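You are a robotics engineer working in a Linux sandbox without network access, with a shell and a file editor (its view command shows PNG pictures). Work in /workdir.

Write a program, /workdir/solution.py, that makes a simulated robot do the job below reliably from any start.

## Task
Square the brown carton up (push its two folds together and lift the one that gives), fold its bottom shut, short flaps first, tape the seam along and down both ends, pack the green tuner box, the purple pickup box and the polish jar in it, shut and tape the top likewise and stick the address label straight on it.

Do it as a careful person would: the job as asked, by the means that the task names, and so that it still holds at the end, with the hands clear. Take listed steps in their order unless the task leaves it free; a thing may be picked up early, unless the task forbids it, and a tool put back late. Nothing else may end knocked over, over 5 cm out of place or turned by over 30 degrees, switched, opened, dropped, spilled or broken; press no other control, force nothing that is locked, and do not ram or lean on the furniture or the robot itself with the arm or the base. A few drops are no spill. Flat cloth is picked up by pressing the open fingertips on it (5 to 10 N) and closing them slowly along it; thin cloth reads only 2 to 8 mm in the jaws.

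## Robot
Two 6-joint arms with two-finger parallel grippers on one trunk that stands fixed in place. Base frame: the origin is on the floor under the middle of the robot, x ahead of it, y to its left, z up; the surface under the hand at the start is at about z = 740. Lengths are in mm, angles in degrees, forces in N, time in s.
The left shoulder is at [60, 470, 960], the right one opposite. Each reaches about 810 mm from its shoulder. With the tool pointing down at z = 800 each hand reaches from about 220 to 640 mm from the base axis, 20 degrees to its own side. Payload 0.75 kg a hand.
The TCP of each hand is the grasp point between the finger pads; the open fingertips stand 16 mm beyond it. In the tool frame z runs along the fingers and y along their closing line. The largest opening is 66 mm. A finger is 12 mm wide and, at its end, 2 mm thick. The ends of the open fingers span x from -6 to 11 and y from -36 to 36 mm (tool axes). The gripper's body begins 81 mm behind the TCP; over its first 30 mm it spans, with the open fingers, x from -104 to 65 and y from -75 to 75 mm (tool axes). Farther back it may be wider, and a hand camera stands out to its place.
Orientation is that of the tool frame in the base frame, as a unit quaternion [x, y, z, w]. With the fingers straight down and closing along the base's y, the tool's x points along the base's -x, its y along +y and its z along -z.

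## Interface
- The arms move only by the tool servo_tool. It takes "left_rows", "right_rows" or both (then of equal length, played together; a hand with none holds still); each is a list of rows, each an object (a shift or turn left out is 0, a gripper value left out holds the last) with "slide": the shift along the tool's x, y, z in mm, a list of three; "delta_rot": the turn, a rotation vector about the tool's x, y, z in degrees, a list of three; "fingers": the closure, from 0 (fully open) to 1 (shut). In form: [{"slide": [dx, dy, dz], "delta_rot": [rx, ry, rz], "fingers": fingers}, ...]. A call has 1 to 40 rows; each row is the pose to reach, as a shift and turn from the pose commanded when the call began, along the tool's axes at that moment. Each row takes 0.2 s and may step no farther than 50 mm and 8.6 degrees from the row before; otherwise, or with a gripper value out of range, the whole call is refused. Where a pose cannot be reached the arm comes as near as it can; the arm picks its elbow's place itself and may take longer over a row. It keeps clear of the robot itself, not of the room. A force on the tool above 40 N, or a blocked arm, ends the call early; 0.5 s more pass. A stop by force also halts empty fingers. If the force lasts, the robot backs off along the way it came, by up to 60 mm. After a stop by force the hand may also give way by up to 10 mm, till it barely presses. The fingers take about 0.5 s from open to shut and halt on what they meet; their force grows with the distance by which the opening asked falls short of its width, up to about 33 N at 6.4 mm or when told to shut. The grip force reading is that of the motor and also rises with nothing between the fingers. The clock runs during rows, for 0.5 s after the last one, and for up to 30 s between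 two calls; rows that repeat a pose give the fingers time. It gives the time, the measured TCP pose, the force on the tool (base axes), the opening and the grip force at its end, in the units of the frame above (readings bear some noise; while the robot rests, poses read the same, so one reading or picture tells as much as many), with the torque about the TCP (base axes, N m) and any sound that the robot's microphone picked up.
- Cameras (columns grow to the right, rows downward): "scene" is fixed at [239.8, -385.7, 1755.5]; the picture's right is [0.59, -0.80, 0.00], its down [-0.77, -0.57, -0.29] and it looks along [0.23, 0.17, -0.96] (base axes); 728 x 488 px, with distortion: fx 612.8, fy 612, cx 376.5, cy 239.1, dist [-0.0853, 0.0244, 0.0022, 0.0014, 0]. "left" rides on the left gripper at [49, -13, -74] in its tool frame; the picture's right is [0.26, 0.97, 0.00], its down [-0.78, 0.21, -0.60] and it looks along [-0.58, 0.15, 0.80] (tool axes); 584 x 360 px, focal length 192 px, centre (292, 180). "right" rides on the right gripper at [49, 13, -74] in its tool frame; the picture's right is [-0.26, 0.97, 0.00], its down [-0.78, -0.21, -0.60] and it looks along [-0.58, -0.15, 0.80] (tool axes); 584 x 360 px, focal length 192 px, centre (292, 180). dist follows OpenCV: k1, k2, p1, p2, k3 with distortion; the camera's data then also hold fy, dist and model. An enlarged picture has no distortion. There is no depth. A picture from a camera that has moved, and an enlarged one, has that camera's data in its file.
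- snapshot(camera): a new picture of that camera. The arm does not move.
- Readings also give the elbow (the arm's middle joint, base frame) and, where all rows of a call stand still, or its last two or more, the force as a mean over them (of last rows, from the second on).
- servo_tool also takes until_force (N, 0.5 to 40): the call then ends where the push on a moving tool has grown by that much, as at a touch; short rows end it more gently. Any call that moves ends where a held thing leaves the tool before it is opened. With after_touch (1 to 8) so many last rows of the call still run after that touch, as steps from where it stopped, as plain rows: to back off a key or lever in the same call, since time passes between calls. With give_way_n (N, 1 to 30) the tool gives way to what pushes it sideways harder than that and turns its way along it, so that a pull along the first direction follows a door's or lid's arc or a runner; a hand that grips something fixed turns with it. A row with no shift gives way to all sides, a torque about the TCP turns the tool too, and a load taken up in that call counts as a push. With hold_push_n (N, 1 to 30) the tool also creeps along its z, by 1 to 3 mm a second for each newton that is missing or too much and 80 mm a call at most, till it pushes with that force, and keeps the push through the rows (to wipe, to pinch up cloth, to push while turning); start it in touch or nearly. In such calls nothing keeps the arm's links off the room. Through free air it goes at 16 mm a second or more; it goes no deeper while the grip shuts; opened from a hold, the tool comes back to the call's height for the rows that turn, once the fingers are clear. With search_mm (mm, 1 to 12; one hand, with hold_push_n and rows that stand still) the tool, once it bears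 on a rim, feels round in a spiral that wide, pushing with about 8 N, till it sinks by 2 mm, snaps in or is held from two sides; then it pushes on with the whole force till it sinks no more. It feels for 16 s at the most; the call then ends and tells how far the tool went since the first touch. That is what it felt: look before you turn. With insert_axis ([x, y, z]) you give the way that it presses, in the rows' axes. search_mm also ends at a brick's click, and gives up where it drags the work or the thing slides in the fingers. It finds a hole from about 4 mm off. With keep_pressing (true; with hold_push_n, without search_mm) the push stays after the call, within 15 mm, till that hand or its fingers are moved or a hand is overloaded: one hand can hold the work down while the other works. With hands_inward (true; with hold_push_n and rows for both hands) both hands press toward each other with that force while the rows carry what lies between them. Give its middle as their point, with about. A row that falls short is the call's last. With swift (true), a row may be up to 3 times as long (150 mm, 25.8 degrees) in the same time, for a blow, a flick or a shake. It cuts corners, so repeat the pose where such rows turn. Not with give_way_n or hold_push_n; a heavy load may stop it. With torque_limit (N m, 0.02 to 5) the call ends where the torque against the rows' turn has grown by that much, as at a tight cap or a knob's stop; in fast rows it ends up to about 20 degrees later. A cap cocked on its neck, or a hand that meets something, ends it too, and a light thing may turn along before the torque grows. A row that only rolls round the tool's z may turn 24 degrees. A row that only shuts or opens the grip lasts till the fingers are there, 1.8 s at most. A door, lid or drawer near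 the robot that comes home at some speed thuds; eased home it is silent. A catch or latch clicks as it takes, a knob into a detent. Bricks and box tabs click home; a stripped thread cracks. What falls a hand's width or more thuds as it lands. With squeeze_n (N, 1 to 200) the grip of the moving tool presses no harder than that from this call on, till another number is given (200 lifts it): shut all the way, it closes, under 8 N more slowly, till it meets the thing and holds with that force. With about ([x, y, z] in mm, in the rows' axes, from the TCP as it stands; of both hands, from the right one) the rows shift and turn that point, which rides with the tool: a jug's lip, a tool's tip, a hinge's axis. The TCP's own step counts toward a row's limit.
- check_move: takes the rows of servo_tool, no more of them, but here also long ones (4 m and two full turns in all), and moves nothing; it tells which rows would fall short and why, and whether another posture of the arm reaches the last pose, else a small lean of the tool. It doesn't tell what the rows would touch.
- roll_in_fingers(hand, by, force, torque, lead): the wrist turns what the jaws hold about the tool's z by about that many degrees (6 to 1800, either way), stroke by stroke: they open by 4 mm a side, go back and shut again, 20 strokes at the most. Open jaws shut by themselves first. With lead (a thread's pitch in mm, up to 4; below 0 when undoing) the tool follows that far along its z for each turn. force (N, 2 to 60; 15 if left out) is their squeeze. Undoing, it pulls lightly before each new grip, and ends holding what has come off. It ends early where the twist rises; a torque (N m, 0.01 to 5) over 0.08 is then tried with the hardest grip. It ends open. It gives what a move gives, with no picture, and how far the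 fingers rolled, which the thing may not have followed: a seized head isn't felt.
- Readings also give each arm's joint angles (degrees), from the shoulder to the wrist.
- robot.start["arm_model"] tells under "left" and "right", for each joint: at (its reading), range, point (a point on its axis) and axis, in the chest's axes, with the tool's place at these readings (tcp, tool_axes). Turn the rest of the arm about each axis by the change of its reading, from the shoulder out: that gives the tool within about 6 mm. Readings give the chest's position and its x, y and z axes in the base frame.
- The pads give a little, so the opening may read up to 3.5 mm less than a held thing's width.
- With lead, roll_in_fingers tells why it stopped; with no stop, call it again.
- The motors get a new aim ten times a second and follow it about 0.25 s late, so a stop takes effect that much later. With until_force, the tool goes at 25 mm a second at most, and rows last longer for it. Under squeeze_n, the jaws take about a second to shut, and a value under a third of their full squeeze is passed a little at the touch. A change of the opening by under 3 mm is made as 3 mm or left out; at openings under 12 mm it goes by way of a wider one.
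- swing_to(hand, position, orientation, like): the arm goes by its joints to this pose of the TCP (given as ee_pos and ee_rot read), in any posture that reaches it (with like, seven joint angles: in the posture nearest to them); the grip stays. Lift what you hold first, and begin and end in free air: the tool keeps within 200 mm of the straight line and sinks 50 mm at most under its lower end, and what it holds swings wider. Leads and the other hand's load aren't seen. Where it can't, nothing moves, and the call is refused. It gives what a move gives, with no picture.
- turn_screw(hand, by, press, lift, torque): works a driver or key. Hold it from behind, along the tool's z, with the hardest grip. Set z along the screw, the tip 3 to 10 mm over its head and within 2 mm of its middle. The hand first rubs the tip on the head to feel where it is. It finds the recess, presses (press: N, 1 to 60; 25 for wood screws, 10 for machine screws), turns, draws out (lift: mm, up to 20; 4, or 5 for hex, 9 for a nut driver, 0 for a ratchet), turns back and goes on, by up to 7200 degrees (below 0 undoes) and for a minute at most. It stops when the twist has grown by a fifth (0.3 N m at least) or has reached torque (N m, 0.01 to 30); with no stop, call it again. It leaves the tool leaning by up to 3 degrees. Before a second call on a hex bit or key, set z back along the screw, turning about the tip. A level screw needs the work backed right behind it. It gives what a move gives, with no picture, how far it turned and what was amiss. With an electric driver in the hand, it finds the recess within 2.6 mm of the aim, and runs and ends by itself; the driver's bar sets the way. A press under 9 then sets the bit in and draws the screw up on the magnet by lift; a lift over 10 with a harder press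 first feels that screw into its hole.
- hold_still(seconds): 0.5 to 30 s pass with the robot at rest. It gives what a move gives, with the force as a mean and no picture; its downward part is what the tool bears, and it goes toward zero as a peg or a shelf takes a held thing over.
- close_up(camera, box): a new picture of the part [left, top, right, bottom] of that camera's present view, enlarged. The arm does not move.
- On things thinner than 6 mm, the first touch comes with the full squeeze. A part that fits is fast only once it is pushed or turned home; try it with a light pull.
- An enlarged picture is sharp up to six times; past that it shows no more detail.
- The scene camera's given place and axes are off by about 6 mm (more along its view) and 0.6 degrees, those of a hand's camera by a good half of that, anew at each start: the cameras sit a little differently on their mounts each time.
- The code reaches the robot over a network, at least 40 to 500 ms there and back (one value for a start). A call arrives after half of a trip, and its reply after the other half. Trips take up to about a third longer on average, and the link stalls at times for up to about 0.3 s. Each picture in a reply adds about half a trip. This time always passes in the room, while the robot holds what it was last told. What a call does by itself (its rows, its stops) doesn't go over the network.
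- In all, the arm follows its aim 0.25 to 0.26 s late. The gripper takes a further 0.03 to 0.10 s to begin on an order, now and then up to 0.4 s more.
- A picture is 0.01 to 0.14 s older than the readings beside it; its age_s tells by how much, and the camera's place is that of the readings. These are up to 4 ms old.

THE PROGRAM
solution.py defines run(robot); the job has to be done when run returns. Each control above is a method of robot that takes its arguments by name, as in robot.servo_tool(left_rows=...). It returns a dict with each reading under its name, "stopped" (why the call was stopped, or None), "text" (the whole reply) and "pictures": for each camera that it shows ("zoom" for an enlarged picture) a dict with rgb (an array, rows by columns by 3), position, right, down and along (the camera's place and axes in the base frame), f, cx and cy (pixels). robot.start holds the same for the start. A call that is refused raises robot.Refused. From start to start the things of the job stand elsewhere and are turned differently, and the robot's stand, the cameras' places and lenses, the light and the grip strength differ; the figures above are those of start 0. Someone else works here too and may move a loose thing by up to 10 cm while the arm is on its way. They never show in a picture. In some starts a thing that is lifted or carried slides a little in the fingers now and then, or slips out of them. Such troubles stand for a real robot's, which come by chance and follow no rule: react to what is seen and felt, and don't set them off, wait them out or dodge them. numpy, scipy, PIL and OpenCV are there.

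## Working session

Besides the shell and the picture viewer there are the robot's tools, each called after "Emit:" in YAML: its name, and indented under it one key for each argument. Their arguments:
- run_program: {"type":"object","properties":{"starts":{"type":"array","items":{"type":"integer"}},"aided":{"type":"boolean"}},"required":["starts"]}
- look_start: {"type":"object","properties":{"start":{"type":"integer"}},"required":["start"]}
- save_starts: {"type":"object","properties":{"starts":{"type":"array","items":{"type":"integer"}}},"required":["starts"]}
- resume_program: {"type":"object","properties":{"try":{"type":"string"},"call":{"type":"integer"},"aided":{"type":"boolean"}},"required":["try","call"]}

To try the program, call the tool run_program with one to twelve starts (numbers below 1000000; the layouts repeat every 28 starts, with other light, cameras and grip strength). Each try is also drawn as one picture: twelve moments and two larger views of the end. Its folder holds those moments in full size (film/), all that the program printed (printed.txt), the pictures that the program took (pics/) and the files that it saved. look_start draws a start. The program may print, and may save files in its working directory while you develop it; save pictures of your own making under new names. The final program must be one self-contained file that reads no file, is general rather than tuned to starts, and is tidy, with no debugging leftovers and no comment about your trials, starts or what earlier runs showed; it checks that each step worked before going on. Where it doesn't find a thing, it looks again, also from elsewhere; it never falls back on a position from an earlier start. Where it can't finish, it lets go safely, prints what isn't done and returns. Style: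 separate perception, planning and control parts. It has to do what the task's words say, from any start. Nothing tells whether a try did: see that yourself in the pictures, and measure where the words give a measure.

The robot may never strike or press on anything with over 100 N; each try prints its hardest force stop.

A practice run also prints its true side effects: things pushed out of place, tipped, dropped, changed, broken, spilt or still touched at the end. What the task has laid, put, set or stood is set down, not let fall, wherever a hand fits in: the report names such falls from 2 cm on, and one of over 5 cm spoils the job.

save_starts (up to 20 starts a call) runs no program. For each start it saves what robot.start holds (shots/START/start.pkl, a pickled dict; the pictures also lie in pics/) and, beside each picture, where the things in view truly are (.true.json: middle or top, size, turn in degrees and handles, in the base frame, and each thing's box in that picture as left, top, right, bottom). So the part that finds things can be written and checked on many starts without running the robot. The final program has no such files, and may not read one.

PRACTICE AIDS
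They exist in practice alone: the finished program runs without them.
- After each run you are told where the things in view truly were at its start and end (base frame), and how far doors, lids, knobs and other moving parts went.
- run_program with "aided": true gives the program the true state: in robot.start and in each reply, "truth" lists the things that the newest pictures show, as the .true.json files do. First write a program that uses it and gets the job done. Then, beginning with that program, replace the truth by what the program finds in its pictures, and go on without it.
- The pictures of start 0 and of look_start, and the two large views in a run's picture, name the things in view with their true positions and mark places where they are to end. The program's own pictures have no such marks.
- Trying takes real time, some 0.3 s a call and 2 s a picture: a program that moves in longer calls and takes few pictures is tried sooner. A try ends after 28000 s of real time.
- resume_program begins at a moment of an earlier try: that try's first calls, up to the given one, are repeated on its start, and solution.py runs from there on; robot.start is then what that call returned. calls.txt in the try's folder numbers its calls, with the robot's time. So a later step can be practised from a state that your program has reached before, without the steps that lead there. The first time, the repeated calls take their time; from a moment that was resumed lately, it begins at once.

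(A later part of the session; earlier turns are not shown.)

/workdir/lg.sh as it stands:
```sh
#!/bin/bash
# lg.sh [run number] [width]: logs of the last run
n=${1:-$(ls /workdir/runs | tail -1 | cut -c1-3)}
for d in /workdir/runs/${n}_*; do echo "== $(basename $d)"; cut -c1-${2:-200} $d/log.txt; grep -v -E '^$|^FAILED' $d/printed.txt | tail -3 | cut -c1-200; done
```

```bash
cd /workdir; ./lg.sh
```

```text
== 055_start32
leaflet [ 698. -190.    0.] 0.28548040986061096
  err tape  -1,-9,0 label 14,-5,5 leafl -86,10,-90 green 12,-7,0 purpl 10,-6,-1 polis 11,-5,0 carton 5,-9,-1,0 | [ 2.3  0.2 -0.5 -2.9 -4.2  2.3] [-0.9 -0.1  0.2 -0.7 -0.2 -3.3]
     ~ survey done #30 t=66 cpu 3: C 445,-115,742 y-90.0 t0; wall 2
     ~ clear_table done #64 t=132 cpu 3: C 445,-115,742 y-90.0 t0; wall 2
plan flat [ 415. -160.] 0
   see #69 0.99 450,-122,-1,3,0,1,0,1 err 5,-7,-1,1
   see #82 0.99 417,-159,0,2,-1,2,0,1 err ?
plan (-90, 0) 25 0.4
   see #87 0.83 418,-159,0,2,-1,1,1,2 err 5,-7,-1,0
[down] #104 t=183 | L 395,-32,744 lag -1,4,-9 F -5,8,9 w 0 | R 389,-441,755 lag 2,-2,-3 F -6,-2,14 w 66
[met] #119 t=195 | L 395,-32,744 lag -2,4,-9 F -3,6,8 w 0 | R 392,-406,755 lag 0,5,1 F 7,-7,-7 w 66
rise -6.0 shift 13.0
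     ~  C 416,-141,742 y-89.0 t0; wall 2
[lifted] #121 t=197 | L 399,-29,744 lag -6,1,-9 F -3,9,10 w 0 | R 391,-399,807 lag 1,11,1 F -3,-11,-7 w 66
     ~  C 418,-138,757 y-90.0 t7; wall 2
   !123 stopped in row 31 (right hand): the force on the tool passed its limit at 40 N (the readings are from after th
[lifted] #123 t=204 | L 402,-28,744 lag -9,0,-9 F 4,-2,2 w 0 | R 409,-302,923 lag 0,0,0 F 7,2,3 w 66
     ~  C 426,-117,807 y-87.0 t33; wall 2
     ~ slid C 434,-131,804 y-90.0 t32; wall 2
   !130 stopped in row 13 (right hand): the force on the tool passed its limit at 40 N (the readings are from after th
[over] #130 t=215 | R 404,-190,912 lag 0,0,0 F 9,6,-1 w 66
     ~  C 441,-18,808 y-99.0 t33; wall 2
   !132 stopped in row 3 (right hand): the force on the tool passed its limit at 40 N (the readings are from after the
   see #140 0.28 0.97 447,5,-14,1,0,0,0,0 err 7,-8,-1,-1
plan flat [ 415. -160.] 0
   see #145 0.94 447,6,-14,3,0,1,0,1 err 7,-7,-1,1
   see #158 1.00 416,-159,1,2,1,2,0,1 err 4,-7,-1,0
plan (-90, 0) 25 0.4
   see #163 0.78 416,-159,0,2,1,2,1,2 err 4,-7,-2,0
[down] #180 t=282 | L 391,-32,744 lag -1,4,-9 F -6,8,10 w 0 | R 391,-442,755 lag 3,-1,-3 F -4,-2,15 w 66
[met] #195 t=293 | L 391,-33,744 lag -1,4,-9 F -5,7,10 w 0 | R 394,-407,755 lag 0,5,1 F 10,-8,-5 w 66
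rise -5.9 shift 13.1
     ~  C 414,-142,742 y-89.0 t0; wall 2
[lifted] #197 t=295 | L 395,-30,744 lag -5,2,-9 F -4,10,11 w 0 | R 393,-400,807 lag 0,12,1 F -2,-12,-7 w 66
     ~  C 417,-139,757 y-89.0 t7; wall 2
   !199 stopped in row 31 (right hand): the force on the tool passed its limit at 40 N (the readings are from after th
[lifted] #199 t=302 | L 400,-27,744 lag -10,-2,-9 F -2,2,2 w 0 | R 410,-301,922 lag 0,0,0 F 8,0,3 w 66
     ~  C 425,-116,807 y-86.0 t33; wall 2
     ~ slid C 436,-122,802 y-89.0 t30; wall 2
[over] #206 t=314 | R 397,-139,882 lag -5,4,-17 F -16,-24,13 w 66
     ~  C 458,43,798 y-106.0 t28; wall 2
   see #216 0.00 0.98 456,21,-16,2,0,0,0,0 err 8,-8,-1,0
plan flat [ 415. -160.] 0
   see #221 0.92 456,23,-16,3,0,1,0,1 err 8,-6,-1,1
   see #234 1.00 416,-161,0,2,1,2,0,1 err 4,-7,-1,0
plan (-90, 0) 25 0.4
   see #239 0.79 417,-161,0,2,1,2,1,2 err 5,-7,-1,0
[down] #256 t=383 | L 393,-35,744 lag -1,5,-9 F -7,7,11 w 0 | R 389,-443,755 lag 2,-2,-3 F -7,0,15 w 65
[met] #270 t=394 | L 393,-35,744 lag -1,5,-9 F -4,6,9 w 0 | R 391,-410,755 lag 0,3,0 F 9,-4,-7 w 66
rise -6.2 shift 11.6
     ~  C 415,-145,742 y-89.0 t0; wall 2
[lifted] #272 t=396 | L 398,-32,744 lag -6,2,-9 F -4,11,11 w 0 | R 392,-402,805 lag -1,11,3 F -3,-12,-7 w 66
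     ~  C 418,-141,756 y-90.0 t7; wall 2
   !274 stopped in row 31 (right hand): the force on the tool passed its limit at 40 N (the readings are from after th
[lifted] #274 t=403 | L 400,-31,744 lag -8,1,-9 F 2,-1,3 w 0 | R 410,-305,923 lag 0,0,0 F 1,-1,0 w 66
     ~  C 426,-120,807 y-87.0 t33; wall 2
     ~ slid C 434,-130,803 y-89.0 t31; wall 2
[over] #281 t=415 | R 397,-145,878 lag -4,7,-13 F -15,-24,12 w 66
     ~  C 463,42,796 y-106.0 t27; wall 2
   see #291 0.00 0.98 465,21,-17,1,0,0,0,0 err 8,-9,-1,-1
plan flat [ 415. -160.] 0
   see #296 0.94 465,23,-17,3,0,1,0,1 err 8,-7,-1,1
   see #309 0.99 417,-160,0,2,1,2,0,2 err 3,-7,-1,0
plan (-90, 0) 25 0.4
   see #314 0.80 418,-160,0,2,1,2,1,2 err 4,-7,-1,0
[down] #331 t=483 | L 394,-33,744 lag -1,4,-9 F -6,7,10 w 0 | R 391,-444,755 lag 1,-1,-3 F -2,-2,14 w 66
[met] #346 t=494 | L 395,-33,744 lag -1,4,-9 F -5,7,9 w 0 | R 393,-407,755 lag -1,5,1 F 10,-9,-8 w 66
rise -5.9 shift 13.2
     ~  C 417,-143,742 y-89.0 t0; wall 2
[lifted] #348 t=497 | L 399,-31,744 lag -6,1,-9 F -4,11,11 w 0 | R 393,-400,805 lag 0,11,3 F -3,-11,-8 w 66
     ~  C 419,-140,757 y-90.0 t7; wall 2
   !350 stopped in row 31 (right hand): the force on the tool passed its limit at 40 N (the readings are from after th
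[lifted] #350 t=503 | L 402,-29,744 lag -9,-1,-9 F 4,0,3 w 0 | R 409,-303,922 lag 0,0,0 F 5,1,2 w 66
     ~  C 427,-118,807 y-87.0 t33; wall 2
     ~ slid C 434,-112,798 y-90.0 t28; wall 2
[over] #358 t=516 | R 400,-141,880 lag -6,6,-14 F -14,-23,12 w 66
     ~  C 469,45,796 y-107.0 t27; wall 2
   see #367 0.13 0.98 469,24,-18,1,0,0,0,0 err 7,-9,-1,-1
plan flat [ 415. -160.] 0
   see #372 0.93 470,26,-18,3,0,1,0,1 err 8,-7,-1,1
   see #385 1.00 417,-159,0,2,1,2,0,2 err 4,-7,-1,0
plan (-90, 0) 25 0.4
   see #390 0.78 418,-159,0,2,1,2,0,2 err 5,-7,-1,0
[down] #407 t=584 | L 395,-32,744 lag -2,3,-9 F -3,7,10 w 0 | R 390,-442,755 lag 2,-1,-3 F -8,0,18 w 65
[met] #422 t=596 | L 395,-32,744 lag -3,4,-9 F -4,6,10 w 0 | R 393,-406,755 lag 0,5,1 F 9,-7,-7 w 66
rise -6.0 shift 13.1
     ~  C 415,-141,742 y-89.0 t0; wall 2
[lifted] #424 t=598 | L 398,-30,744 lag -6,2,-9 F -4,8,11 w 0 | R 393,-400,805 lag 0,12,3 F -2,-12,-8 w 66
     ~  C 417,-139,757 y-90.0 t7; wall 2
   !426 stopped in row 31 (right hand): the force on the tool passed its limit at 40 N (the readings are from after th
[lifted] #426 t=605 | L 401,-28,744 lag -8,0,-9 F 0,1,1 w 0 | R 410,-302,923 lag 0,0,0 F 2,0,0 w 66
     ~  C 425,-117,807 y-87.0 t33; wall 2
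     ~ slid C 432,-129,804 y-89.0 t31; wall 2
[over] #433 t=617 | R 400,-141,880 lag -7,7,-15 F -15,-22,10 w 66
     ~  C 470,46,796 y-108.0 t27; wall 2
   see #443 0.00 0.98 468,25,-18,1,0,0,0,0 err 8,-9,-1,-1
plan flat [ 415. -160.] 0
   see #448 0.93 468,27,-18,3,0,1,0,1 err 8,-7,-1,1
   see #461 1.00 416,-160,0,2,1,2,0,2 err 4,-8,-1,0
plan (-90, 0) 25 0.4
   see #466 0.79 416,-159,0,2,1,2,0,2 err 4,-7,-1,0
[down] #483 t=684 | L 392,-32,744 lag -1,4,-9 F -7,8,11 w 0 | R 389,-442,755 lag 1,-1,-3 F -6,-1,13 w 66
[met] #498 t=695 | L 393,-32,744 lag -1,4,-9 F -6,7,10 w 0 | R 390,-406,755 lag 0,5,1 F 6,-7,-6 w 66
rise -5.9 shift 13.2
     ~  C 414,-142,742 y-90.0 t0; wall 2
[lifted] #500 t=698 | L 397,-30,744 lag -6,1,-9 F -4,9,11 w 0 | R 391,-399,805 lag -1,11,3 F -2,-11,-8 w 66
     ~  C 418,-138,757 y-90.0 t7; wall 2
   !502 stopped in row 31 (right hand): the force on the tool passed its limit at 40 N (the readings are from after th
[lifted] #502 t=705 | L 401,-28,744 lag -10,-1,-9 F 3,-1,2 w 0 | R 409,-301,922 lag 0,0,0 F 6,1,2 w 66
     ~  C 426,-117,807 y-87.0 t33; wall 2
     ~ slid C 433,-131,805 y-89.0 t32; wall 2
[over] #509 t=716 | R 393,-139,879 lag -1,5,-14 F -18,-23,11 w 66
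     ~  C 444,47,797 y-103.0 t27; wall 2; Tlrfb 2,-,-2,0
   see #519 0.00 0.97 447,26,-15,2,0,0,0,0 err 8,-8,-1,0
FAILED square_up #519 Trouble('the carton would not open') square_up:1458 < run:1596
     ~ end C 439,34,742 y-104.0 t0; wall 2; Blrfb -1,-,1,0; Tlrfb -1,-,1,-
[end] #520 t=728 | L 380,104,1123 lag 1,0,1 F 2,1,4 w 0 | R 380,-445,1123 lag 0,-1,1 F -9,2,-4 w 66
== 055_start44
leaflet [ 726. -166.    0.] 0.16245445609092712
  err tape  8,4,1 label 0,5,1 leafl ? green 0,4,1 purpl 0,2,2 polis 1,6,0 carton ? | [-1.5 -0.2  0.3  2.3  0.3 -2.4] [ 1.2  0.  -0.  -1.7 -1.6 -0.2]
     ~ survey done #30 t=69 cpu 3: wall 2
   !36 stopped in row 6 (left hand): the held thing left the tool; the commanded pose is now the measured one
     ~ clear_table done #76 t=154 cpu 3: C 358,-65,742 y-89.0 t0; wall 2
plan flat [ 415. -160.] 0
   see #81 1.00 360,-64,1,1,0,0,0,1 err 2,1,0,-1
   see #95 0.99 414,-159,2,2,0,2,0,2 err 3,3,1,0
plan (-90, 0) 25 0.4
   see #100 0.94 414,-160,2,2,0,5,0,2 err 3,2,1,0
[down] #119 t=217 | L 386,-34,742 lag -1,4,-10 F -5,8,11 w 0 | R 398,-442,755 lag 0,-2,-5 F -4,-2,12 w 65
[met] #132 t=228 | L 388,-33,742 lag -3,3,-10 F -2,8,11 w 0 | R 401,-412,758 lag -4,3,-3 F 10,-6,-7 w 66
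rise -5.9 shift 8.5
     ~  C 412,-155,742 y-89.0 t0; wall 2
[lifted] #134 t=231 | L 391,-31,742 lag -6,1,-10 F -3,11,12 w 0 | R 401,-406,810 lag -4,12,-1 F -3,-13,-6 w 66
     ~  C 413,-152,757 y-89.0 t7; wall 2
   !136 stopped in row 34 (right hand): the force on the tool passed its limit at 42 N (the readings are from after th
[lifted] #136 t=238 | L 393,-30,742 lag -8,0,-10 F -1,3,4 w 0 | R 411,-277,934 lag 0,0,0 F 5,1,2 w 66
     ~  C 419,-137,800 y-86.0 t29; wall 23; Blrfb 0,1,0,0
     ~ slid C 482,-84,742 y-100.0 t0; wall 3
[over] #143 t=250 | R 387,-140,870 lag 2,-1,-5 F -10,-7,2 w 66
     ~  C 482,-84,742 y-100.0 t0; wall 3
   see #153 0.18 1.00 484,-81,-10,3,0,1,0,1 err 2,3,0,-1
plan flat [ 415. -160.] 0
   see #158 0.99 484,-80,-10,3,0,2,0,1 err 2,4,0,-1
   see #171 1.00 419,-159,-1,2,-1,1,0,2 err 3,3,0,-2
plan (-90, 0) 0 0.1
   see #176 0.88 420,-159,-1,2,-1,1,1,2 err 4,3,0,0
[down] #194 t=318 | L 398,-32,742 lag -1,4,-10 F -6,8,11 w 0 | R 386,-440,755 lag 3,-2,-3 F -8,-3,18 w 65
[met] #208 t=330 | L 403,-30,742 lag -5,2,-9 F -3,7,10 w 0 | R 390,-406,755 lag 0,3,1 F 10,-7,-7 w 66
rise -6.2 shift 12.2
     ~  C 418,-153,742 y-92.0 t0; wall 3
[lifted] #210 t=333 | L 404,-29,742 lag -7,2,-9 F -2,6,8 w 0 | R 390,-390,806 lag 1,2,2 F -2,-3,-10 w 66
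     ~  C 420,-153,745 y-92.0 t1; wall 19
   !212 stopped in row 30 (right hand): the force on the tool passed its limit at 41 N (the readings are from after th
[lifted] #212 t=340 | L 404,-29,742 lag -7,2,-9 F -1,3,4 w 0 | R 405,-295,924 lag 0,0,0 F 2,-2,1 w 66
     ~  C 426,-148,774 y-89.0 t15; wall 44
   !215 stopped in row 5 (left hand): the force on the tool passed its limit at 40 N (the readings are from after the 
     ~ slid C 424,-99,778 y-89.0 t18; wall 25; Tlrfb 0,0,1,0
   !217 stopped in row 9 (right hand): the force on the tool passed its limit at 40 N (the readings are from after the
[over] #217 t=345 | R 409,-205,935 lag 0,0,0 F 5,2,1 w 66
     ~  C 433,-81,796 y-90.0 t27; wall 30; Tlrfb 0,0,1,0
   !219 stopped in row 3 (right hand): the force on the tool passed its limit at 50 N (the readings are from after the
   see #227 0.20 1.00 445,-78,1,2,0,1,0,1 err 3,3,0,-1
plan flat [ 415. -160.] 0
   see #232 1.00 445,-79,1,2,-1,1,2,2 err ?
   see #245 1.00 417,-159,0,2,-2,0,2,2 err 3,3,0,-1
plan (-90, 0) 0 0.2
   see #250 0.88 418,-160,0,2,-2,0,2,3 err 4,2,0,0
[down] #268 t=414 | L 394,-33,742 lag -1,4,-9 F -7,8,11 w 0 | R 388,-442,755 lag 3,-2,-3 F -5,-2,17 w 65
[met] #282 t=426 | L 399,-31,742 lag -5,2,-9 F -4,8,9 w 0 | R 393,-407,755 lag 0,3,0 F 9,-8,-7 w 66
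rise -6.3 shift 12.1
     ~  C 416,-154,742 y-91.0 t0; wall 2
[lifted] #284 t=429 | L 399,-30,742 lag -6,2,-10 F -2,7,10 w 0 | R 390,-391,806 lag 2,1,2 F -2,-2,-10 w 66
     ~  C 416,-154,743 y-91.0 t0; wall 21
   !286 stopped in row 31 (right hand): the force on the tool passed its limit at 40 N (the readings are from after th
[lifted] #286 t=436 | L 399,-30,742 lag -6,2,-10 F -2,2,2 w 0 | R 405,-292,923 lag 0,0,0 F 1,-2,2 w 66
     ~  C 422,-151,766 y-88.0 t11; wall 55
     ~ slid C 452,-97,771 y-96.0 t14; wall 31; Blrfb 0,0,1,0
   !291 stopped in row 14 (right hand): the force on the tool passed its limit at 40 N (the readings are from after th
[over] #291 t=445 | R 393,-154,907 lag 0,0,0 F 9,5,-1 w 66
     ~  C 460,-19,756 y-108.0 t7; wall 57; Blrfb 0,0,1,0; Tlrfb 0,0,-1,0
   see #300 0.23 0.99 462,-8,-17,10,0,1,0,1 err 1,3,1,-1
plan flat [ 415. -160.] 0
   see #305 0.97 462,-8,-17,10,0,1,0,2 err 1,3,1,-1
   see #319 1.00 418,-159,0,2,1,2,0,2 err 3,3,1,-9
plan (-90, 0) 0 0.2
   see #324 0.90 419,-160,0,2,0,4,0,3 err 4,2,1,0
[down] #342 t=517 | L 394,-34,742 lag 0,5,-10 F -5,8,10 w 0 | R 389,-443,755 lag 3,0,-3 F -8,-2,17 w 65
[met] #355 t=528 | L 395,-34,742 lag -1,5,-10 F -3,7,9 w 0 | R 393,-411,756 lag 0,4,0 F 10,-6,-7 w 66
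rise -6.3 shift 8.3
     ~  C 416,-157,742 y-91.0 t0; wall 2
[lifted] #357 t=530 | L 397,-33,742 lag -2,4,-10 F -2,6,8 w 0 | R 391,-394,806 lag 2,1,2 F -2,0,-9 w 66
     ~  C 416,-156,743 y-91.0 t1; wall 21
   !359 stopped in row 33 (right hand): the force on the tool passed its limit at 40 N (the readings are from after th
[lifted] #359 t=538 | L 397,-33,742 lag -3,4,-9 F 0,1,2 w 0 | R 409,-287,927 lag 0,0,0 F 2,-2,3 w 66
     ~  C 423,-153,765 y-87.0 t11; wall 59
   !362 stopped in row 5 (left hand): the force on the tool passed its limit at 40 N (the readings are from after the 
     ~ slid C 468,-71,742 y-98.0 t0; wall 8
[over] #364 t=545 | R 397,-114,873 lag -3,-1,-8 F -9,-7,0 w 66
     ~  C 468,-71,742 y-98.0 t0; wall 8
   see #374 0.20 1.00 471,-68,-8,8,0,1,0,1 err 3,3,0,-1
plan flat [ 415. -160.] 0
   see #379 0.99 471,-69,-8,8,0,1,0,2 err ?
   see #392 1.00 417,-160,0,2,-1,0,0,2 err 4,3,0,-7
plan (-90, 0) 0 0.2
   see #397 0.88 417,-160,0,2,-1,1,1,3 err 4,3,0,0
[down] #415 t=618 | L 394,-32,742 lag -1,4,-10 F -6,7,10 w 0 | R 387,-441,755 lag 4,-2,-3 F -11,-1,15 w 65
[met] #429 t=630 | L 398,-31,742 lag -5,2,-10 F -2,7,9 w 0 | R 391,-408,755 lag 0,3,0 F 9,-6,-6 w 66
rise -6.1 shift 11.9
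     ~  C 415,-154,742 y-91.0 t0; wall 2
[lifted] #431 t=632 | L 398,-31,742 lag -5,2,-10 F -2,6,8 w 0 | R 390,-389,807 lag 1,0,1 F 1,-2,-8 w 66
     ~  C 417,-154,742 y-91.0 t0; wall 23
[lifted] #433 t=640 | L 398,-31,742 lag -5,2,-9 F -2,6,10 w 0 | R 407,-253,936 lag -14,19,-19 F -11,-30,23 w 67
     ~  C 424,-152,764 y-88.0 t10; wall 74
   !436 stopped in row 5 (left hand): the force on the tool passed its limit at 40 N (the readings are from after the 
     ~ slid C 443,-111,756 y-102.0 t5; wall 69
   !438 stopped in row 16 (right hand): the force on the tool passed its limit at 40 N (the readings are from after th
[over] #438 t=647 | R 411,-135,889 lag 0,0,0 F 7,5,1 w 66
     ~  C 441,-152,757 y-104.0 t7; wall 134
   see #448 0.95 435,-136,-16,78,0,1,1,1 err 2,3,1,0
     ~ square_up done #449 t=663 cpu 40: C 433,-139,742 y-107.0 t0; wall 77; Tlrfb 0,0,1,0
plan (360, -230, 40) (1, 50, 20, 0)
   see #453 0.88 435,-136,-16,77,-1,1,2,0 err 2,3,1,0
[pinched] #455 t=677 | R 373,-25,876 lag -2,1,-3 F 3,15,-2 w 3
[up] #457 t=687 | R 314,-110,977 lag 2,2,-5 F -12,-14,-3 w 3
     ~  C 301,-272,876 y-40.0 t89; wall 78; Tlrfb 0,-,4,0
   see #464 0.94 373,-214,51,79,-1,3,1,-2 err 2,0,1,1
     ~ stand_up done #465 t=698 cpu 1: C 303,-270,876 y-40.0 t90; wall 78; Tlrfb 0,0,1,0
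plan left right (-20, 0, 180)
   see #470 0.90 374,-213,51,78,0,0,1,1 err 3,1,1,-1
[pinched] #472 t=711 | R 294,-125,986 lag 2,1,0 F 3,4,9 w 3
     ~ 48 C 305,-273,876 y-40.0 t90; wall 78; Blrfb 42,0,-8,0; Tlrfb 0,-,1,0
[end] #475 t=718 | R 343,-170,938 lag -2,-9,-27 F 1,2,34 w 38
     ~  C 314,-284,881 y-42.0 t90; wall 87; Blrfb 73,0,-1,0; Tlrfb 0,-,-2,5
plan right right (-20, 0, 0)
   see #482 0.84 385,-240,46,85,50,-1,1,0 err 4,0,0,0
plan right right (-10, 0, 0)
   see #487 0.85 385,-239,46,85,50,-1,0,0 err 4,0,0,0
[pinched] #489 t=732 | R 464,-333,987 lag 0,2,-2 F 3,1,9 w 3
     ~ 48 C 315,-298,876 y-44.0 t90; wall 84; Blrfb 37,45,-1,-2; Tlrfb -,0,0,1
[end] #492 t=738 | R 416,-276,913 lag 1,-1,-2 F 1,1,8 w 30
     ~  C 320,-294,876 y-47.0 t90; wall 87; Blrfb 37,102,-1,-1; Tlrfb -,0,0,2
   see #499 0.81 384,-231,44,88,50,0,50,0 err 2,2,1,1
     ~ x_short done #500 t=746 cpu 2: C 314,-290,876 y-47.0 t90; wall 86; Blrfb 36,52,-1,-1; Tlrfb -,0,0,1
```

```bash
cd /workdir; ls -ld --time-style=full-iso runs/055*/log.txt | cut -c30-; sed -n 1,60p dev/sq.py
```

```text
 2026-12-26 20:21:50.998042316 +0000 runs/055_start32/log.txt
 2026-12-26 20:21:59.202042616 +0000 runs/055_start44/log.txt
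def item(r,name):
    t=[t for t in things(r) if t['name'].startswith(name)][0]
    return pose(t['centre'],rz(t['yaw']))
def down(hand,p,yaw,near):
    """tool-down pose with the tool's x along +-yaw, whichever suits"""
    c=[]
    for k in (0,180):
        T=pose(p,rz(yaw+k)@aim(-Z,Y)); q=postures(hand,T)
        if q and margin(q[0])>0: c.append((abs(q[0][5]-near),k,T))
    return min(c)[2]
def carry(rig,hand,P,to,turn=0):
    yaw=np.degrees(np.arctan2(P[1,0],P[0,0]))
    T=down(hand,(*P[:2,3],766),yaw,20); G=pose((*to,767),rz(turn)@T[:3,:3])
    rig.move(hand,shifted(T,(0,0,110)),fingers=0); rig.move(hand,T,mm=15); rig.grip(hand,1); show(rig,'gripped')
    rig.move(hand,shifted(T,(0,0,70)),shifted(G,(0,0,70))); rig.move(hand,G,mm=12); rig.grip(hand,0); rig.move(hand,shifted(G,(0,0,110)))
def notch(F,th,pre=0,dz=0,t=25,x=-25):
    """right hand: the lower fingertip in the right fold at shear angle th"""
    s,c=np.sin(np.radians(th)),np.cos(np.radians(th)); R=aim(tilt(Y,t),Y)
    return F@pose(vec(x,-120-170*c+pre,2+170*s+dz)-R@vec(0,-33,16),R)
def stand_pose(F,W,phi,g,back=0,turn=0):
    k=min(1,phi/60); k=k*k*(3-2*k); M=blend(F,W,k); a=np.radians(max(phi,60))
    roll=k*(88.5*np.sin(a)-136.5*np.cos(a)-88.5); a=np.radians(phi)
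    return M@pose((roll,0,136.5*np.sin(a)+88.5*np.cos(a)+2*np.sin(2*a)+min(2,phi/3)),ry(phi))@pose((-108-back,g[0]*121.75,g[1]),level(0,g[2]+turn))
def stand_path(F,W,g):
    return [stand_pose(F,W,0,g,50)]+[stand_pose(F,W,p,g) for p in range(0,91,10)]+[stand_pose(F,W,90,g,25,-15),stand_pose(F,W,90,g,52,-30)]
def best_stand(F,W):
    return max((ease('right',stand_path(F,W,g)),g) for g in [(k,z,t) for k in (1,-1) for z in (-40,-20,0,25,50) for t in (5,12,20,28,35)])
def short_pose(U,k,a,r,t=25,side=-22):
    s,c=np.sin(np.radians(a)),np.cos(np.radians(a)); R=aim(tilt(-Y,t),X)@rot(X,0)
    R=rot(Y,k*np.interp(a,(0,60),(8,0)))@R
    P=vec(k*(121.75-r*s),side,r*c)+vec(k*c,0,s)*(1.75+2.5*s)
    return U@pose(P-R@vec(0,k*33,16),R)
def spiral(a): return np.interp(a,(-15,0,45,70,135),(76,76,52,48,48))
def long_pose(U,hand,a,r=65,st=10):
    k=SIDE[hand]; s,c=np.sin(np.radians(a)),np.cos(np.radians(a))
    R=aim(tilt(-k*X,45 if k>0 else 30),k*Y); R=R if R[2,0]<0 and k>0 or R[2,0]>0 and k<0 else R@rz(180)
    n=vec(0,k*c,s); P=vec(st,k*(86.75-r*s),4+r*c)+n*(1.75+2*c+4*s)
    return U@tip_pose(P,R)

FIX4=[Block(pose((576,125,777)),(120,118,75)),Block(pose((516,125,815)),(46,76,4)),Block(pose((760,-200,870)),(200,420,260)),Block(pose((470,-535,769)),(330,130,58))]
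def flap_truth(r,name):
    """hinge frame: x along the hinge, y inward, z up; and the angle"""
    T={t['name'].replace('brown carton ','').replace(' flap',''):t for t in things(r)}
    C=carton_truth(r); side,end=name.split()
    t=T.get(name) or T.get(side+' top') or T.get(side+' bottom')
    p=np.array(t['pivot'],float); e=unit(np.array(t['axis'])*(1,1,0)); n=np.cross(Z,e)
    if n@(C[:3,3]-p)<0: e,n=-e,-n
    p[2]=C[2,3]+(47 if side in('left','right') else 51)
    return pose(p,np.column_stack([e,n,Z])),T[name]['now'] if name in T else None
def pinch_pose(H,a,r=78,side=0,flip=0):
    return H@pose(R=rot(X,-a))@pose((side,0,r),aim(-Z,Y)@rz(180*flip))
def pinch_plan(hand,H,top=50,side=12):
    return max((ease(hand,[pinch_pose(H,a,78,0,f) for a in np.linspace(0,top,6)]),f,side*(1-2*f)*-1) for f in (0,1))
def on_flap(H,a,r,side=0,off=0):
    return apply(H@pose(R=rot(X,-a)),(side,-1.75-off,r))
def fold_pose(H,a,b,w,g,r=62):
    side,f,t=g; R=H[:3,:3]@rot(X,-b)@rot(Y,t)@aim(-Z,Y)@rz(180*f)
    return pose(on_flap(H,a,r,side)-R@vec(0,(f-0.5)*w,16),R)
def fold_paths(H,g,top,end):
    A=[fold_pose(H,a,a,3.5,g) for a in np.linspace(0,top,9)]
```

```bash
cd /workdir; sed -n 60,104p dev/sq.py | cut -c1-260; grep -l "wall" runs/0[123]*/log.txt | tail -3; grep -h -E "lift|met|over|notch|squar" runs/028*/log.txt | head -12 | cut -c1-220
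```

```text
    A=[fold_pose(H,a,a,3.5,g) for a in np.linspace(0,top,9)]
    B=[fold_pose(H,top+da,top-db,w,g,r) for da,db,w,r in((2,0,10,62),(5,2,17,61),(9,5,24,60),(13,9,30,59))]
    B+=[fold_pose(H,a,np.interp(a,(top+13,85),(top-9,0)),30,g,58) for a in np.linspace(top+13,end,9)[1:]]
    return A,B
def fold_plan(hand,H,end,blocks,sides,tops=(48,42,36,30),a0=0,ts=(-30,-15,0,15,30)):
    best=[]
    for top in tops:
        c=[]
        for g in [(s,f,t) for s in sides for f in (0,1) for t in ts]:
            A,B=fold_paths(H,g,top,end); P=[fold_pose(H,a0,a0,3.5,g,107)]+[fold_pose(H,a,a,3.5,g) for a in np.linspace(a0,top,5)]+B[1::2]
            c.append((min(ease(hand,P),15)+min(clearance(P[2:],blocks,30)*2,10)-0.05*abs(g[2]),ease(hand,P),clearance(P[2:],blocks,30),g,top))
        b=max(c); best.append(b)
        if b[1]>4 and b[2]>-2: return b
    return max(best)
def standing(H,length): return Block(H@pose((0,0,43)),(length,3.5,86))
def fold(rig,hand,name,others,end,sides=(-20,-10,0,10,20)):
    r=snap(rig); H,a0=flap_truth(r,name); U=seam_truth(r)
    blocks=[standing(flap_truth(r,n)[0],240) for n in others]
    _,e,c,g,top=fold_plan(hand,H,end,blocks,sides); print(name,e,c,g,top); A,B=fold_paths(H,g,top,end)
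    travel(rig,hand,shifted(A[0],(0,0,45)),FIX4+[carton_block(U)],0.3); rig.move(hand,A[0],mm=12); rig.grip(hand,1)
    rig.play({hand:A[1:]}); show(rig,'top',hand); truth(rig.robot.snapshot(camera='scene'))
    rig.play({hand:B},{hand:[1,0.77,0.66,0.545]}); show(rig,'end',hand); truth(rig.robot.snapshot(camera='scene'))
    rig.play({hand:[fold_pose(H,a,0,30,g,58) for a in np.linspace(end,min(end-30,80),4)[1:]]+line(fold_pose(H,min(end-30,80),0,30,g,58),fold_pose(H,90,0,30,g,58)@pose((0,0,-110)))})
def left_pose(U,x,y,z,t=45):
    return U@tip_pose((x,y,z),aim(tilt(-X,t),-Y))
def straddle(H,side,f,b,w,d=25,z=-9):
    R=H[:3,:3]@rot(X,-b)@aim(-Z,Y)@rz(180*f)
    return pose(apply(H,(side,d,z))-R@vec(0,(0.5-f)*w,16),R)
def fork(H,k,b,r=-10,w=14,t=50,x=78,d=7):
    """hand at the end k (along H x), inner tip at (d, r) turned by b"""
    z=rot(X,-b)@vec(-k*np.sin(np.radians(t)),0,-np.cos(np.radians(t))); n=rot(X,-b)@Y
    R=aim(z,n); R=R if R[2,0]<0 else R@rz(180)
    tip=vec(k*x,d,-10)+(r+10)*(rot(X,-b)@Z)+vec(0,0,5*np.sin(np.radians(t)))
    return H@tip_pose(tip-n*w/2,R)
def right_pose(U,x,y,z,t=35):
    return U@tip_pose((x,y,z),aim(tilt(X,t),-Y))
def low(H,k,b,r=-8,t=45,x=80):
    z=vec(-k*np.sin(np.radians(t)),0,-np.cos(np.radians(t))); R=aim(z,Y); R=R if R[2,0]<0 else R@rz(180)
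    return H@pose(R=rot(X,-b))@tip_pose((k*x,0,r+4),R)
def fold_on(rig,hand,H,g,a0,top,end,hold=0):
    A,B=fold_paths(H,g,top,end)
    rig.play({hand:[fold_pose(H,a,a,3.5,g) for a in np.linspace(a0,top,int((top-a0)/6)+2)[1:]]},loose=True); show(rig,'top',hand); truth(rig.robot.snapshot(camera='scene'))
    rig.play({hand:B},{hand:[1,0.77,0.66,0.545]},loose=True); show(rig,'end',hand); truth(rig.robot.snapshot(camera='scene'))
    if hold: rig.take(rig.robot.hold_still(seconds=hold))
    rig.move(hand,shifted(fold_pose(H,90,0,30,g,58),(0,0,110)))
runs/037_start4/log.txt
runs/038_start4/log.txt
runs/039_start4/log.txt
[met] t=67 | L 403,13,740 lag -3,3,-9 rot 1,1,0 F -6,8,9 w 0 | R 419,-361,755 lag 1,3,0 rot 0,0,0 F 2,-5,-4 w 66
```

```bash
cd /workdir; grep -l "\[met\]" runs/*/log.txt; grep -n -B12 -A12 "'met'" runs/028_start4/solution.py | tail -30 | cut -c1-240; grep -A10 -B2 "\[met\]" runs/028_start4/log.txt | cut -c1-200
```

```text
runs/025_start4/log.txt
runs/026_start4/log.txt
runs/027_start4/log.txt
runs/028_start4/log.txt
runs/029_start4/log.txt
runs/053_start32/log.txt
runs/055_start32/log.txt
runs/055_start44/log.txt
477-    y=min(y1,y2) if th>40 else y1
478-    return F@pose(vec(x,y+pre,z+dz)-R@vec(0,-33,16),R)
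479-
480-def run(robot):
481-    rig=start(robot); F=pose((445,-115,740))
482-    L=F@tip_pose((-45,131,1),aim(tilt(-Y,42),Y))@pose(R=rz(180)); print(postures('left',L))
483-    rig.swing('left',posture('left',shifted(L,(0,0,150)))); rig.grip('left',1); rig.move('left',shifted(L,(0,0,14)))
484-    rig.touch('left',-Z,30,6); show(rig,'l touch','left')
485-    rig.swing('right',posture('right',shifted(notch(F,2,-12),(0,0,130))))
486-    rig.move('right',shifted(notch(F,2,-12),(0,0,10)),fingers=0); show(rig,'r above','right')
487-    rig.touch('right',-Z,30,2.5,2); show(rig,'r touch','right'); dz=rig.at('right')[2,3]-notch(F,2)[2,3]+1; print('dz',dz)
488-    rig.move('right',notch(F,2,-12,dz))
489:    rig.touch('right',Y,50,4); show(rig,'met'); snap(rig)
490-    pre=(rig.goal('right')[1,3]-notch(F,2,0)[1,3]); print('pre',pre)
491-    for th in (4,7,11,20,45,70,90):
492-        a=[x for x in np.arange(2,91,1.) if x<=th and x>MEMO.get('th',2)]; MEMO['th']=th
493-        rig.play({'right':[notch(F,x,pre,dz) for x in a[::-2][::-1]]}); show(rig,'th %d'%th); snap(rig)
494-    MEMO.update(pre=pre,dz=dz)
495-
496-
497-RESUME=b'gASVhREAAAAAAAB9lCiMBGFybXOUfZQojARsZWZ0lH2UKIwEaGFuZJRoA4wGb2Zmc2V0lIwWbnVtcHkuX2NvcmUubXVsdGlhcnJheZSMDF9yZWNvbnN0cnVjdJSTlIwFbnVtcHmUjAduZGFycmF5lJOUSwCFlEMBYpSHlFKUKEsBSwaFlGgKjAVkdHlwZZSTlIwCZjiUiYiHlFKUKEsDjAE8lE5OTkr////
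[r touch] t=58 | R 419,-386,754 lag 1,1,-3 rot 0,0,1 F -5,-3,15 w 66
dz 0.06545170333299666
[met] t=67 | L 403,13,740 lag -3,3,-9 rot 1,1,0 F -6,8,9 w 0 | R 419,-361,755 lag 1,3,0 rot 0,0,0 F 2,-5,-4 w 66
     ~ C 446,-104,742 y-90.0 t0; wall 2
pre 14.999999999999943
[th 4] t=69 | L 403,13,740 lag -3,3,-9 rot 1,1,0 F -7,7,10 w 0 | R 416,-361,758 lag 4,4,3 rot 0,-1,0 F 3,-4,-9 w 66
     ~ C 445,-104,743 y-90.0 t0; wall 2
[th 7] t=70 | L 403,13,740 lag -3,3,-9 rot 1,1,0 F -5,7,11 w 0 | R 417,-361,766 lag 3,4,3 rot 0,-1,0 F 5,-5,-9 w 66
     ~ C 445,-104,745 y-90.0 t2; wall 2
[th 11] t=72 | L 403,13,740 lag -3,3,-9 rot 1,1,0 F -5,7,10 w 0 | R 418,-360,778 lag 2,6,2 rot 0,0,0 F 3,-5,-8 w 66
     ~ C 446,-104,749 y-90.0 t3; wall 2
[th 20] t=74 | L 404,13,740 lag -3,3,-9 rot 1,1,0 F -5,8,11 w 0 | R 420,-358,802 lag 0,10,2 rot 1,0,0 F -2,-11,-8 w 66
     ~ C 446,-103,756 y-90.0 t7; wall 2
```

```bash
cd /workdir; grep -A22 "\[met\]" runs/028_start4/log.txt | tail -13| cut -c1-170; echo; grep -A12 "\[met\]" runs/029_start4/log.txt | cut -c1-170;  sed -n '/^def notch/,/^def run/p' runs/029_start4/solution.py | cut -c1-200 | head -20; grep -B3 -A10 "'met'" runs/029_start4/solution.py | tail -14 | cut -c1-220
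```

```text
[th 7] t=70 | L 403,13,740 lag -3,3,-9 rot 1,1,0 F -5,7,11 w 0 | R 417,-361,766 lag 3,4,3 rot 0,-1,0 F 5,-5,-9 w 66
     ~ C 445,-104,745 y-90.0 t2; wall 2
[th 11] t=72 | L 403,13,740 lag -3,3,-9 rot 1,1,0 F -5,7,10 w 0 | R 418,-360,778 lag 2,6,2 rot 0,0,0 F 3,-5,-8 w 66
     ~ C 446,-104,749 y-90.0 t3; wall 2
[th 20] t=74 | L 404,13,740 lag -3,3,-9 rot 1,1,0 F -5,8,11 w 0 | R 420,-358,802 lag 0,10,2 rot 1,0,0 F -2,-11,-8 w 66
     ~ C 446,-103,756 y-90.0 t7; wall 2
[th 45] t=77 | L 409,17,740 lag -8,-1,-9 rot 1,1,-1 F -5,14,15 w 0 | R 426,-330,861 lag -6,24,0 rot 2,1,1 F -2,-21,-2 w 66
     ~ C 452,-94,777 y-89.0 t17; wall 2
[th 70] t=81 | L 409,17,740 lag -9,-1,-9 rot 1,0,-1 F -3,12,12 w 0 | R 426,-259,904 lag -5,14,-6 rot 1,2,0 F -6,-16,4 w 66
     ~ C 457,-88,788 y-87.0 t23; wall 20; Blrfb 0,1,0,0
[th 90] t=83 STOP row 8 (right hand): the force on the tool passed its limit at 44 | L 409,17,740 lag -9,-1,-8 rot 1,0,-1 F -1,2,2 w 0 | R 431,-231,926 lag 0,0,0 rot 0,0,
   stops so far: 1, the hardest at 44 N
     ~ C 460,-89,786 y-86.0 t22; wall 34; Blrfb 0,3,0,-1

[met] t=68 | L 403,13,740 lag -3,3,-9 rot 1,1,0 F -5,6,10 w 0 | R 419,-364,763 lag 1,3,-1 rot 0,0,0 F 3,-5,-4 w 66
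     ~ C 446,-104,742 y-90.0 t0; wall 2
pre 11.634768391435045
[k 8] t=71 | L 404,13,740 lag -3,3,-9 rot 1,1,0 F -5,8,11 w 0 | R 417,-362,776 lag 3,8,4 rot 1,0,0 F -1,-8,-9 w 66
     ~ C 446,-104,746 y-90.0 t2; wall 2
[k 12] t=73 | L 404,13,740 lag -4,3,-9 rot 1,1,0 F -6,8,12 w 0 | R 418,-361,776 lag 2,11,3 rot 1,0,0 F -1,-11,-6 w 66
     ~ C 446,-104,742 y-90.0 t0; wall 6
[k 16] t=74 | L 405,14,740 lag -5,2,-9 rot 1,1,0 F -6,11,12 w 0 | R 421,-360,778 lag -1,14,2 rot 1,0,0 F -3,-14,-4 w 66
     ~ C 448,-102,742 y-90.0 t0; wall 7
[k 20] t=75 | L 407,15,740 lag -7,1,-9 rot 1,1,-1 F -5,12,12 w 0 | R 423,-358,778 lag -3,16,2 rot 1,0,1 F -3,-18,-3 w 66
     ~ C 450,-101,742 y-90.0 t0; wall 7
[k 25] t=76 | L 409,17,740 lag -9,-1,-9 rot 1,1,-1 F -4,14,13 w 0 | R 425,-357,778 lag -5,19,2 rot 1,1,1 F -2,-21,-1 w 66
     ~ C 452,-100,742 y-90.0 t0; wall 7
def notch(F,th,pre=0,dz=0,t=25,x=-25):
    """right hand: the lower fingertip under / against the edge of the tube at shear angle th"""
    s,c,k=np.sin(np.radians(th)),np.cos(np.radians(th)),np.tan(np.radians(t))
    R=aim(tilt(Y,t),Y); top=7+170*s
    z=top-np.interp(th,(2,12,30,80,90),(5,5,18,22,66*np.sin(np.radians(t))))
    under=max(0,top-3.5-3.5*c-z)
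    y=-120-170*c-3.5*s+under*min(k,c/s)
    return F@pose(vec(x,y+pre,z+dz)-R@vec(0,-33,16),R)

def run(robot):
    rig=start(robot); F=pose((445,-115,740))
    dz=0.0
    rig.move('right',notch(F,2,-12,dz))
    rig.touch('right',Y,50,4); show(rig,'met'); snap(rig)
    pre=(rig.at('right')[1,3]-notch(F,2,0)[1,3]); print('pre',pre)
    rig.move('right',notch(F,2,pre+8,dz)); rig.move('right',notch(F,8,pre+8,dz),mm=4)
    for k in (8,12,16,20,25):
        rig.move('right',notch(F,8,pre+k,dz),mm=4); show(rig,'k %d'%k); snap(rig)
    a=8
    for th in (16,30,60,90):
        rig.play({'right':[notch(F,x,pre+np.interp(x,(8,20),(25,5)),dz) for x in np.arange(a+2,th+1,2)]}); a=th; show(rig,'th %d'%th); snap(rig)
    MEMO.update(pre=pre,dz=dz); snap(rig)
```

```bash
cd /workdir; for f in e4 e5 e6 e7 e8 gun0; do echo "# $f"; cut -c1-330 dev/$f.py; done
```

```text
# e4
def run(robot):
    rig=start(robot)
    r=snap(rig); U=upright(carton_truth(r))
    def H(a,r=62,off=8):
        s,c=np.sin(np.radians(a)),np.cos(np.radians(a))
        return U@tip_pose((-121.75+r*s-off*c,0,r*c+2*s),aim(-Z,Y))
    rig.move('right',tip_pose((425,-345,1050),level(0,100)))
    T=H(-25); rig.move('right',shifted(T,(0,0,75)),T,fingers=0.5); show(rig,'beside')
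    a0=-25
    for a in (0,20,45,90,135):
        rig.play({'right':[H(x) for x in np.arange(a0+5,a+1,5)]}); a0=a; show(rig,'a %d'%a); carton_truth(snap(rig))
    rig.move('right',shifted(H(135),(0,20,160)),mm=12); show(rig,'off'); carton_truth(snap(rig))
# e5
def run(robot):
    rig=start(robot,{h:np.zeros(6) for h in HANDS}); g=np.random.default_rng(2); data=[]
    park={'left':tip_pose((330,330,1000),level(0,90)),'right':tip_pose((330,-480,1000),level(0,90))}
    for h in HANDS: rig.swing(h,postures(h,park[h])[0])
    def rec(h,qprev,kind):
        A=rig.arm[h]
        qc=follow(h,[A.sent],A.read)[0]
        data.append(dict(h=h,qc=qc,q=A.read.copy(),qprev=qprev,F=A.force,M=rig.reply[h+'_torque'],kind=kind,want=A.want,drag=A.drag))
    for h in HANDS:
        n=0
        while n<14:
            P=vec(g.uniform(300,480),g.uniform(-220,150) if h=='left' else g.uniform(-480,0),g.uniform(860,1000))
            T=tip_pose(P,level(np.degrees(np.arctan2(P[1]-470*SIDE[h],P[0]-60))+g.uniform(-70,70),g.uniform(15,90),g.uniform(-90,90)))
            q=postures(h,T)
            if not q or margin(q[0])<10 or q[0][4]<15 or abs(q[0][3])>130: continue
            if min(apply(T,p)[2] for p in ((-104,0,-110),(0,0,-200),(65,0,-75),(0,75,-80),(0,-75,-80)))<850: continue
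            q=q[0]; A=rig.arm[h]; q0=A.read.copy()
            path=joint_line(h,A.want,q,4.0)
            if min(t[2,3] for t in path)<850: continue
            n+=1
            rig.play({h:path}); rec(h,q0,'far')
            for k in range(3):
                q2=q+g.choice([-1,1],6)*g.uniform(1,2.5,6) if k%2==0 else 2*q-q2
                q0=A.read.copy()
                rig.play({h:joint_line(h,A.want,q2,1.0)}); rec(h,q0,'slow')
        rig.move(h,shifted(rig.goal(h),(0,0,40)))
        rig.swing(h,postures(h,park[h])[0])
    # pressing on the table
    h='right'
    for az,down,P in ((0,90,(380,-450)),(70,50,(380,-450)),(0,50,(380,-450))):
        T=tip_pose((*P,800),level(az,down)); rig.swing(h,postures(h,shifted(T,(0,0,80)))[0]); rig.move(h,T,fingers=1)
        for z in (750,742,738,734,730,726,730,734,738,742,760):
            q0=rig.arm[h].read.copy(); rig.move(h,tip_pose((*P,z),level(az,down)),mm=4); rec(h,q0,'press')
        rig.move(h,shifted(T,(0,0,80)))
    pickle.dump(data,open('cal.pkl','wb'))
# e6
FIX4=[Block(pose((576,125,777)),(120,118,75)),Block(pose((516,125,815)),(46,76,4)),Block(pose((760,-200,870)),(200,420,260)),Block(pose((470,-535,769)),(330,130,58))]
def run(robot):
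    rig=start(robot); r=snap(rig); U=seam_truth(r); H,_=flap_truth(r,'back bottom'); k=np.sign(H[:3,0]@U[:3,0])
    H2,a=flap_truth(r,'back bottom'); a=a if a>20 else 40
    _,e,c,g,top=fold_plan('right',H2,96,[standing(flap_truth(r,'front bottom')[0],240)],(-k*65,-k*85),(58,54,50),a,(-45,-30,0,30,45)); print(e,c,g,top)
    rig.move('right',right_pose(U,-87,28,20),right_pose(U,-100,28,110)); snap(rig)
    travel(rig,'right',fold_pose(H2,a,a,3.5,g,110),FIX4+[carton_block(U,75)],0.4); rig.move('right',fold_pose(H2,a,a,3.5,g),mm=12); rig.grip('right',1); show(rig,'over')
    rig.grip('left',0.7,loose=True); rig.move('left',rig.goal('left')@pose((0,0,-110)),mm=15,push=0*Z,loose=True); show(rig,'out'); snap(rig)
    A,B=fold_paths(H2,g,top,92)
    rig.play({'right':[fold_pose(H2,x,x,3.5,g) for x in np.linspace(a,top,3)[1:]]+B},{'right':[1,1,1,0.77,0.66,0.545]},loose=True)
    rig.move('right',fold_pose(H2,92,0,0,g,52),fingers=1,push=-12*Z,loose=True); show(rig,'flat','right'); r=snap(rig); U=seam_truth(r)
    H,_=flap_truth(r,'front bottom'); k=np.sign(H[:3,0]@U[:3,0]); T=low(H,k,0,62,x=85); f=int(T[:3,1]@H[:3,1]<0); g=(k*85,f,max((-45,45),key=lambda t:fold_pose(H,0,0,3,(0,f,t))[:3,2]@T[:3,2]))
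    A,B=fold_paths(H,g,48,92)
    travel(rig,'left',shifted(A[0],(0,0,45)),FIX4+[carton_block(U)],0.3); rig.move('left',A[0],mm=12); rig.grip('left',1)
    rig.play({'left':A[1:]},loose=True); show(rig,'top','left'); snap(rig)
    rig.play({'left':B},{'left':[1,0.77,0.66,0.545]},loose=True); show(rig,'end','left'); r=snap(rig); U=seam_truth(r)
    rig.move('left',left_pose(U,85,0,10),fingers=0,push=-8*Z,loose=True); rig.move('left',left_pose(U,85,0,9),push=-14*Z)
    rig.move('right',shifted(rig.goal('right'),(0,0,90)),push=0*Z); show(rig,'hold','left'); snap(rig)
# e7
def go(rig,U,G,pts,n=6):
    """pts: (x,z,phi,fx,fz); from the last one on"""
    P=[];F=[]; a=np.array(MEMO['g'],float)
    for b in pts:
        b=np.array(b,float); k=max(1,int(max(np.linalg.norm((b-a)[:2])/n,abs(b-a)[2]/4,np.abs(b-a)[3:].max()/3)+.99))
        for t in np.linspace(a,b,k+1)[1:]: P.append(gun_at(U,t[0],t[1],t[2])@G); F.append(U[:3,:3]@vec(t[3],0,t[4]))
        a=b
    MEMO['g']=a
    return rig.play({'right':P},push={'right':np.array(F)},loose=True)
def run(robot):
    rig=start(robot); U=MEMO['U']; G=GTd(29.5); MEMO['g']=(-40,18,-12,3,-10)
    Zm=lambda t:(roller_at(rig,U,G,t),look(rig,'left',apply(U,(135,0,-15)),80))
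    S=lambda x:U@tip_pose((x,0,-55),aim(tilt(-X,65),-Y))
    rig.move('left',left_pose(U,30,0,50),push=0*Z); rig.move('left',left_pose(U,170,0,40),S(150),S(127))
    go(rig,U,G,[(110,18,-12,3,-10)],10); roller_at(rig,U,G,'top'); zoom_at(rig,apply(U,(0,0,-15)),130)
    go(rig,U,G,[(123,18,-5,3,-8),(131,16,10,1,-6)],4); roller_at(rig,U,G,'corner'); zoom_at(rig,apply(U,(0,0,-15)),130)
    rig.move('left',S(200),tip_pose((480,120,900),aim(tilt(way(-110,0),95),-X)))
    Zm('free')
    go(rig,U,G,[(135,10,35,-1,-4),(136,0,58,-1,-3)],4); Zm('round')
    go(rig,U,G,[(136,-25,58,-1,-3)],4); Zm('down')
    go(rig,U,G,[(136,-55,58,-1,-3)],4); Zm('down')
    for x,z,phi in ((138,-58,48),(146,-62,38),(156,-66,28),(175,-70,28)):
        go(rig,U,G,[(x,z,phi,0,-3)],4); Zm('cut')
# e8
def run(robot):
    rig=start(robot,{h:np.zeros(6) for h in HANDS}); optics=Optics(); views=[]; tr={}
    def shot(c):
        r=robot.snapshot(camera=c); v=View(c,r['pictures'][c],rig.arm[c].read.copy() if c in HANDS else None,optics); v.hide(robot_solids(rig,c))
        views.append((c,r['pictures'][c],v.read,v.hidden)); tr.update({t['name']:t for t in things(r)})
    room=[Block(pose((600,0,780)),(900,2400,100)),Block(pose((850,-150,900)),(400,700,300))]
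    P=(430,-230,740)
    L=[looking('left',(440,150,740),-30,65,480),looking('left',P,-75,48,600),looking('left',P,-50,45,520,-50),looking('left',P,-100,42,570,40),looking('left',P,-75,45,520,150),looking('left',(430,-120,740),-50,65,480,-110)]
    R=[looking('right',P,20,60,520),looking('right',P,75,45,520),looking('right',P,-15,48,480,-20),looking('right',P,40,75,470,-60),looking('right',P,50,52,470,140),looking('right',(440,-560,740),-10,65,480)]
    for l,r in zip(L,R):
        for h,T in (('left',l),('right',r)):
            print(h,I(T[:3,3]),ease(h,[T]),[I(q) for q in postures(h,T)[:1]])
    for l,r in zip(L,R):
        travel(rig,'left',l,room,1); travel(rig,'right',r,room,1); shot('left'); shot('right')
        if l is L[0] or l is L[-1]: shot('scene')
    pickle.dump((views,tr),open('views.pkl','wb'))
# gun0
ROLLER=vec(105.7,-62.3,0)
def GTd(d,u=-80): return pose((u,-22.5,-3),ry(-d)@np.diag([1.0,-1,-1]))
def gun_truth(r):
    t=[t for t in things(r) if t['name']=='red tape gun'][0]; R=rz(t['yaw']); return pose(np.array(t['centre'])+R@vec(36,8,0),R)
def gun_at(U,x,z,phi,y=0):
    u=-(np.cos(np.radians(phi))*Z+np.sin(np.radians(phi))*X); R=np.column_stack([u,np.cross(Y,u),Y])
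    return U@pose(vec(x,y,z)-R@ROLLER,R)
def track(s,off=0):
    """roller centre (x,z) and normal angle at arc position s (0 = middle of the top)"""
    k=np.sign(s); a=abs(s); e=123.5; r=12; q=r*np.pi/2
    th=np.clip((a-e)/q,0,1)*np.pi/2; p=vec(min(a,e)+(r+off)*np.sin(th),5.75+(r+off)*np.cos(th)-max(0,a-e-q))
    return k*p[0],p[1],k*np.degrees(th)
GUNPTS=np.vstack([lattice((-54,0,54),(-54,0,54),(-29,29)),lattice((94,118),(-74,-38),(-29,29)),lattice((-193,-130),(-33,-11),(-18,18))])
def roll(rig,U,G,ss,phis,force,off=0):
    P=[];F=[]
    for s,phi,f in np.broadcast(ss,phis,force):
        x,z,th=track(s,off); P.append(gun_at(U,x,z,phi)@G); F.append(-f*U[:3,:3]@vec(np.sin(np.radians(th)),0,np.cos(np.radians(th))))
    return rig.play({'right':P},push={'right':np.array(F)},loose=True)
def roller_at(rig,U,G,tag):
    g=inv(U)@rig.at('right')@inv(G); print('[%s] t=%.0f roller %s phi %.0f lag %s F %s w %.0f %s'%(tag,rig.reply['t'],I(apply(g,ROLLER)),np.degrees(np.arctan2(-g[0,0],-g[2,0])),I(rig.arm['right'].lag@U[:3,:3]),I(rig.arm['right'].force@U[:3,:3]),rig.arm['right'].width,rig.reply['stopped'] or ''), *[l for l in rig.reply['text'].sp
```

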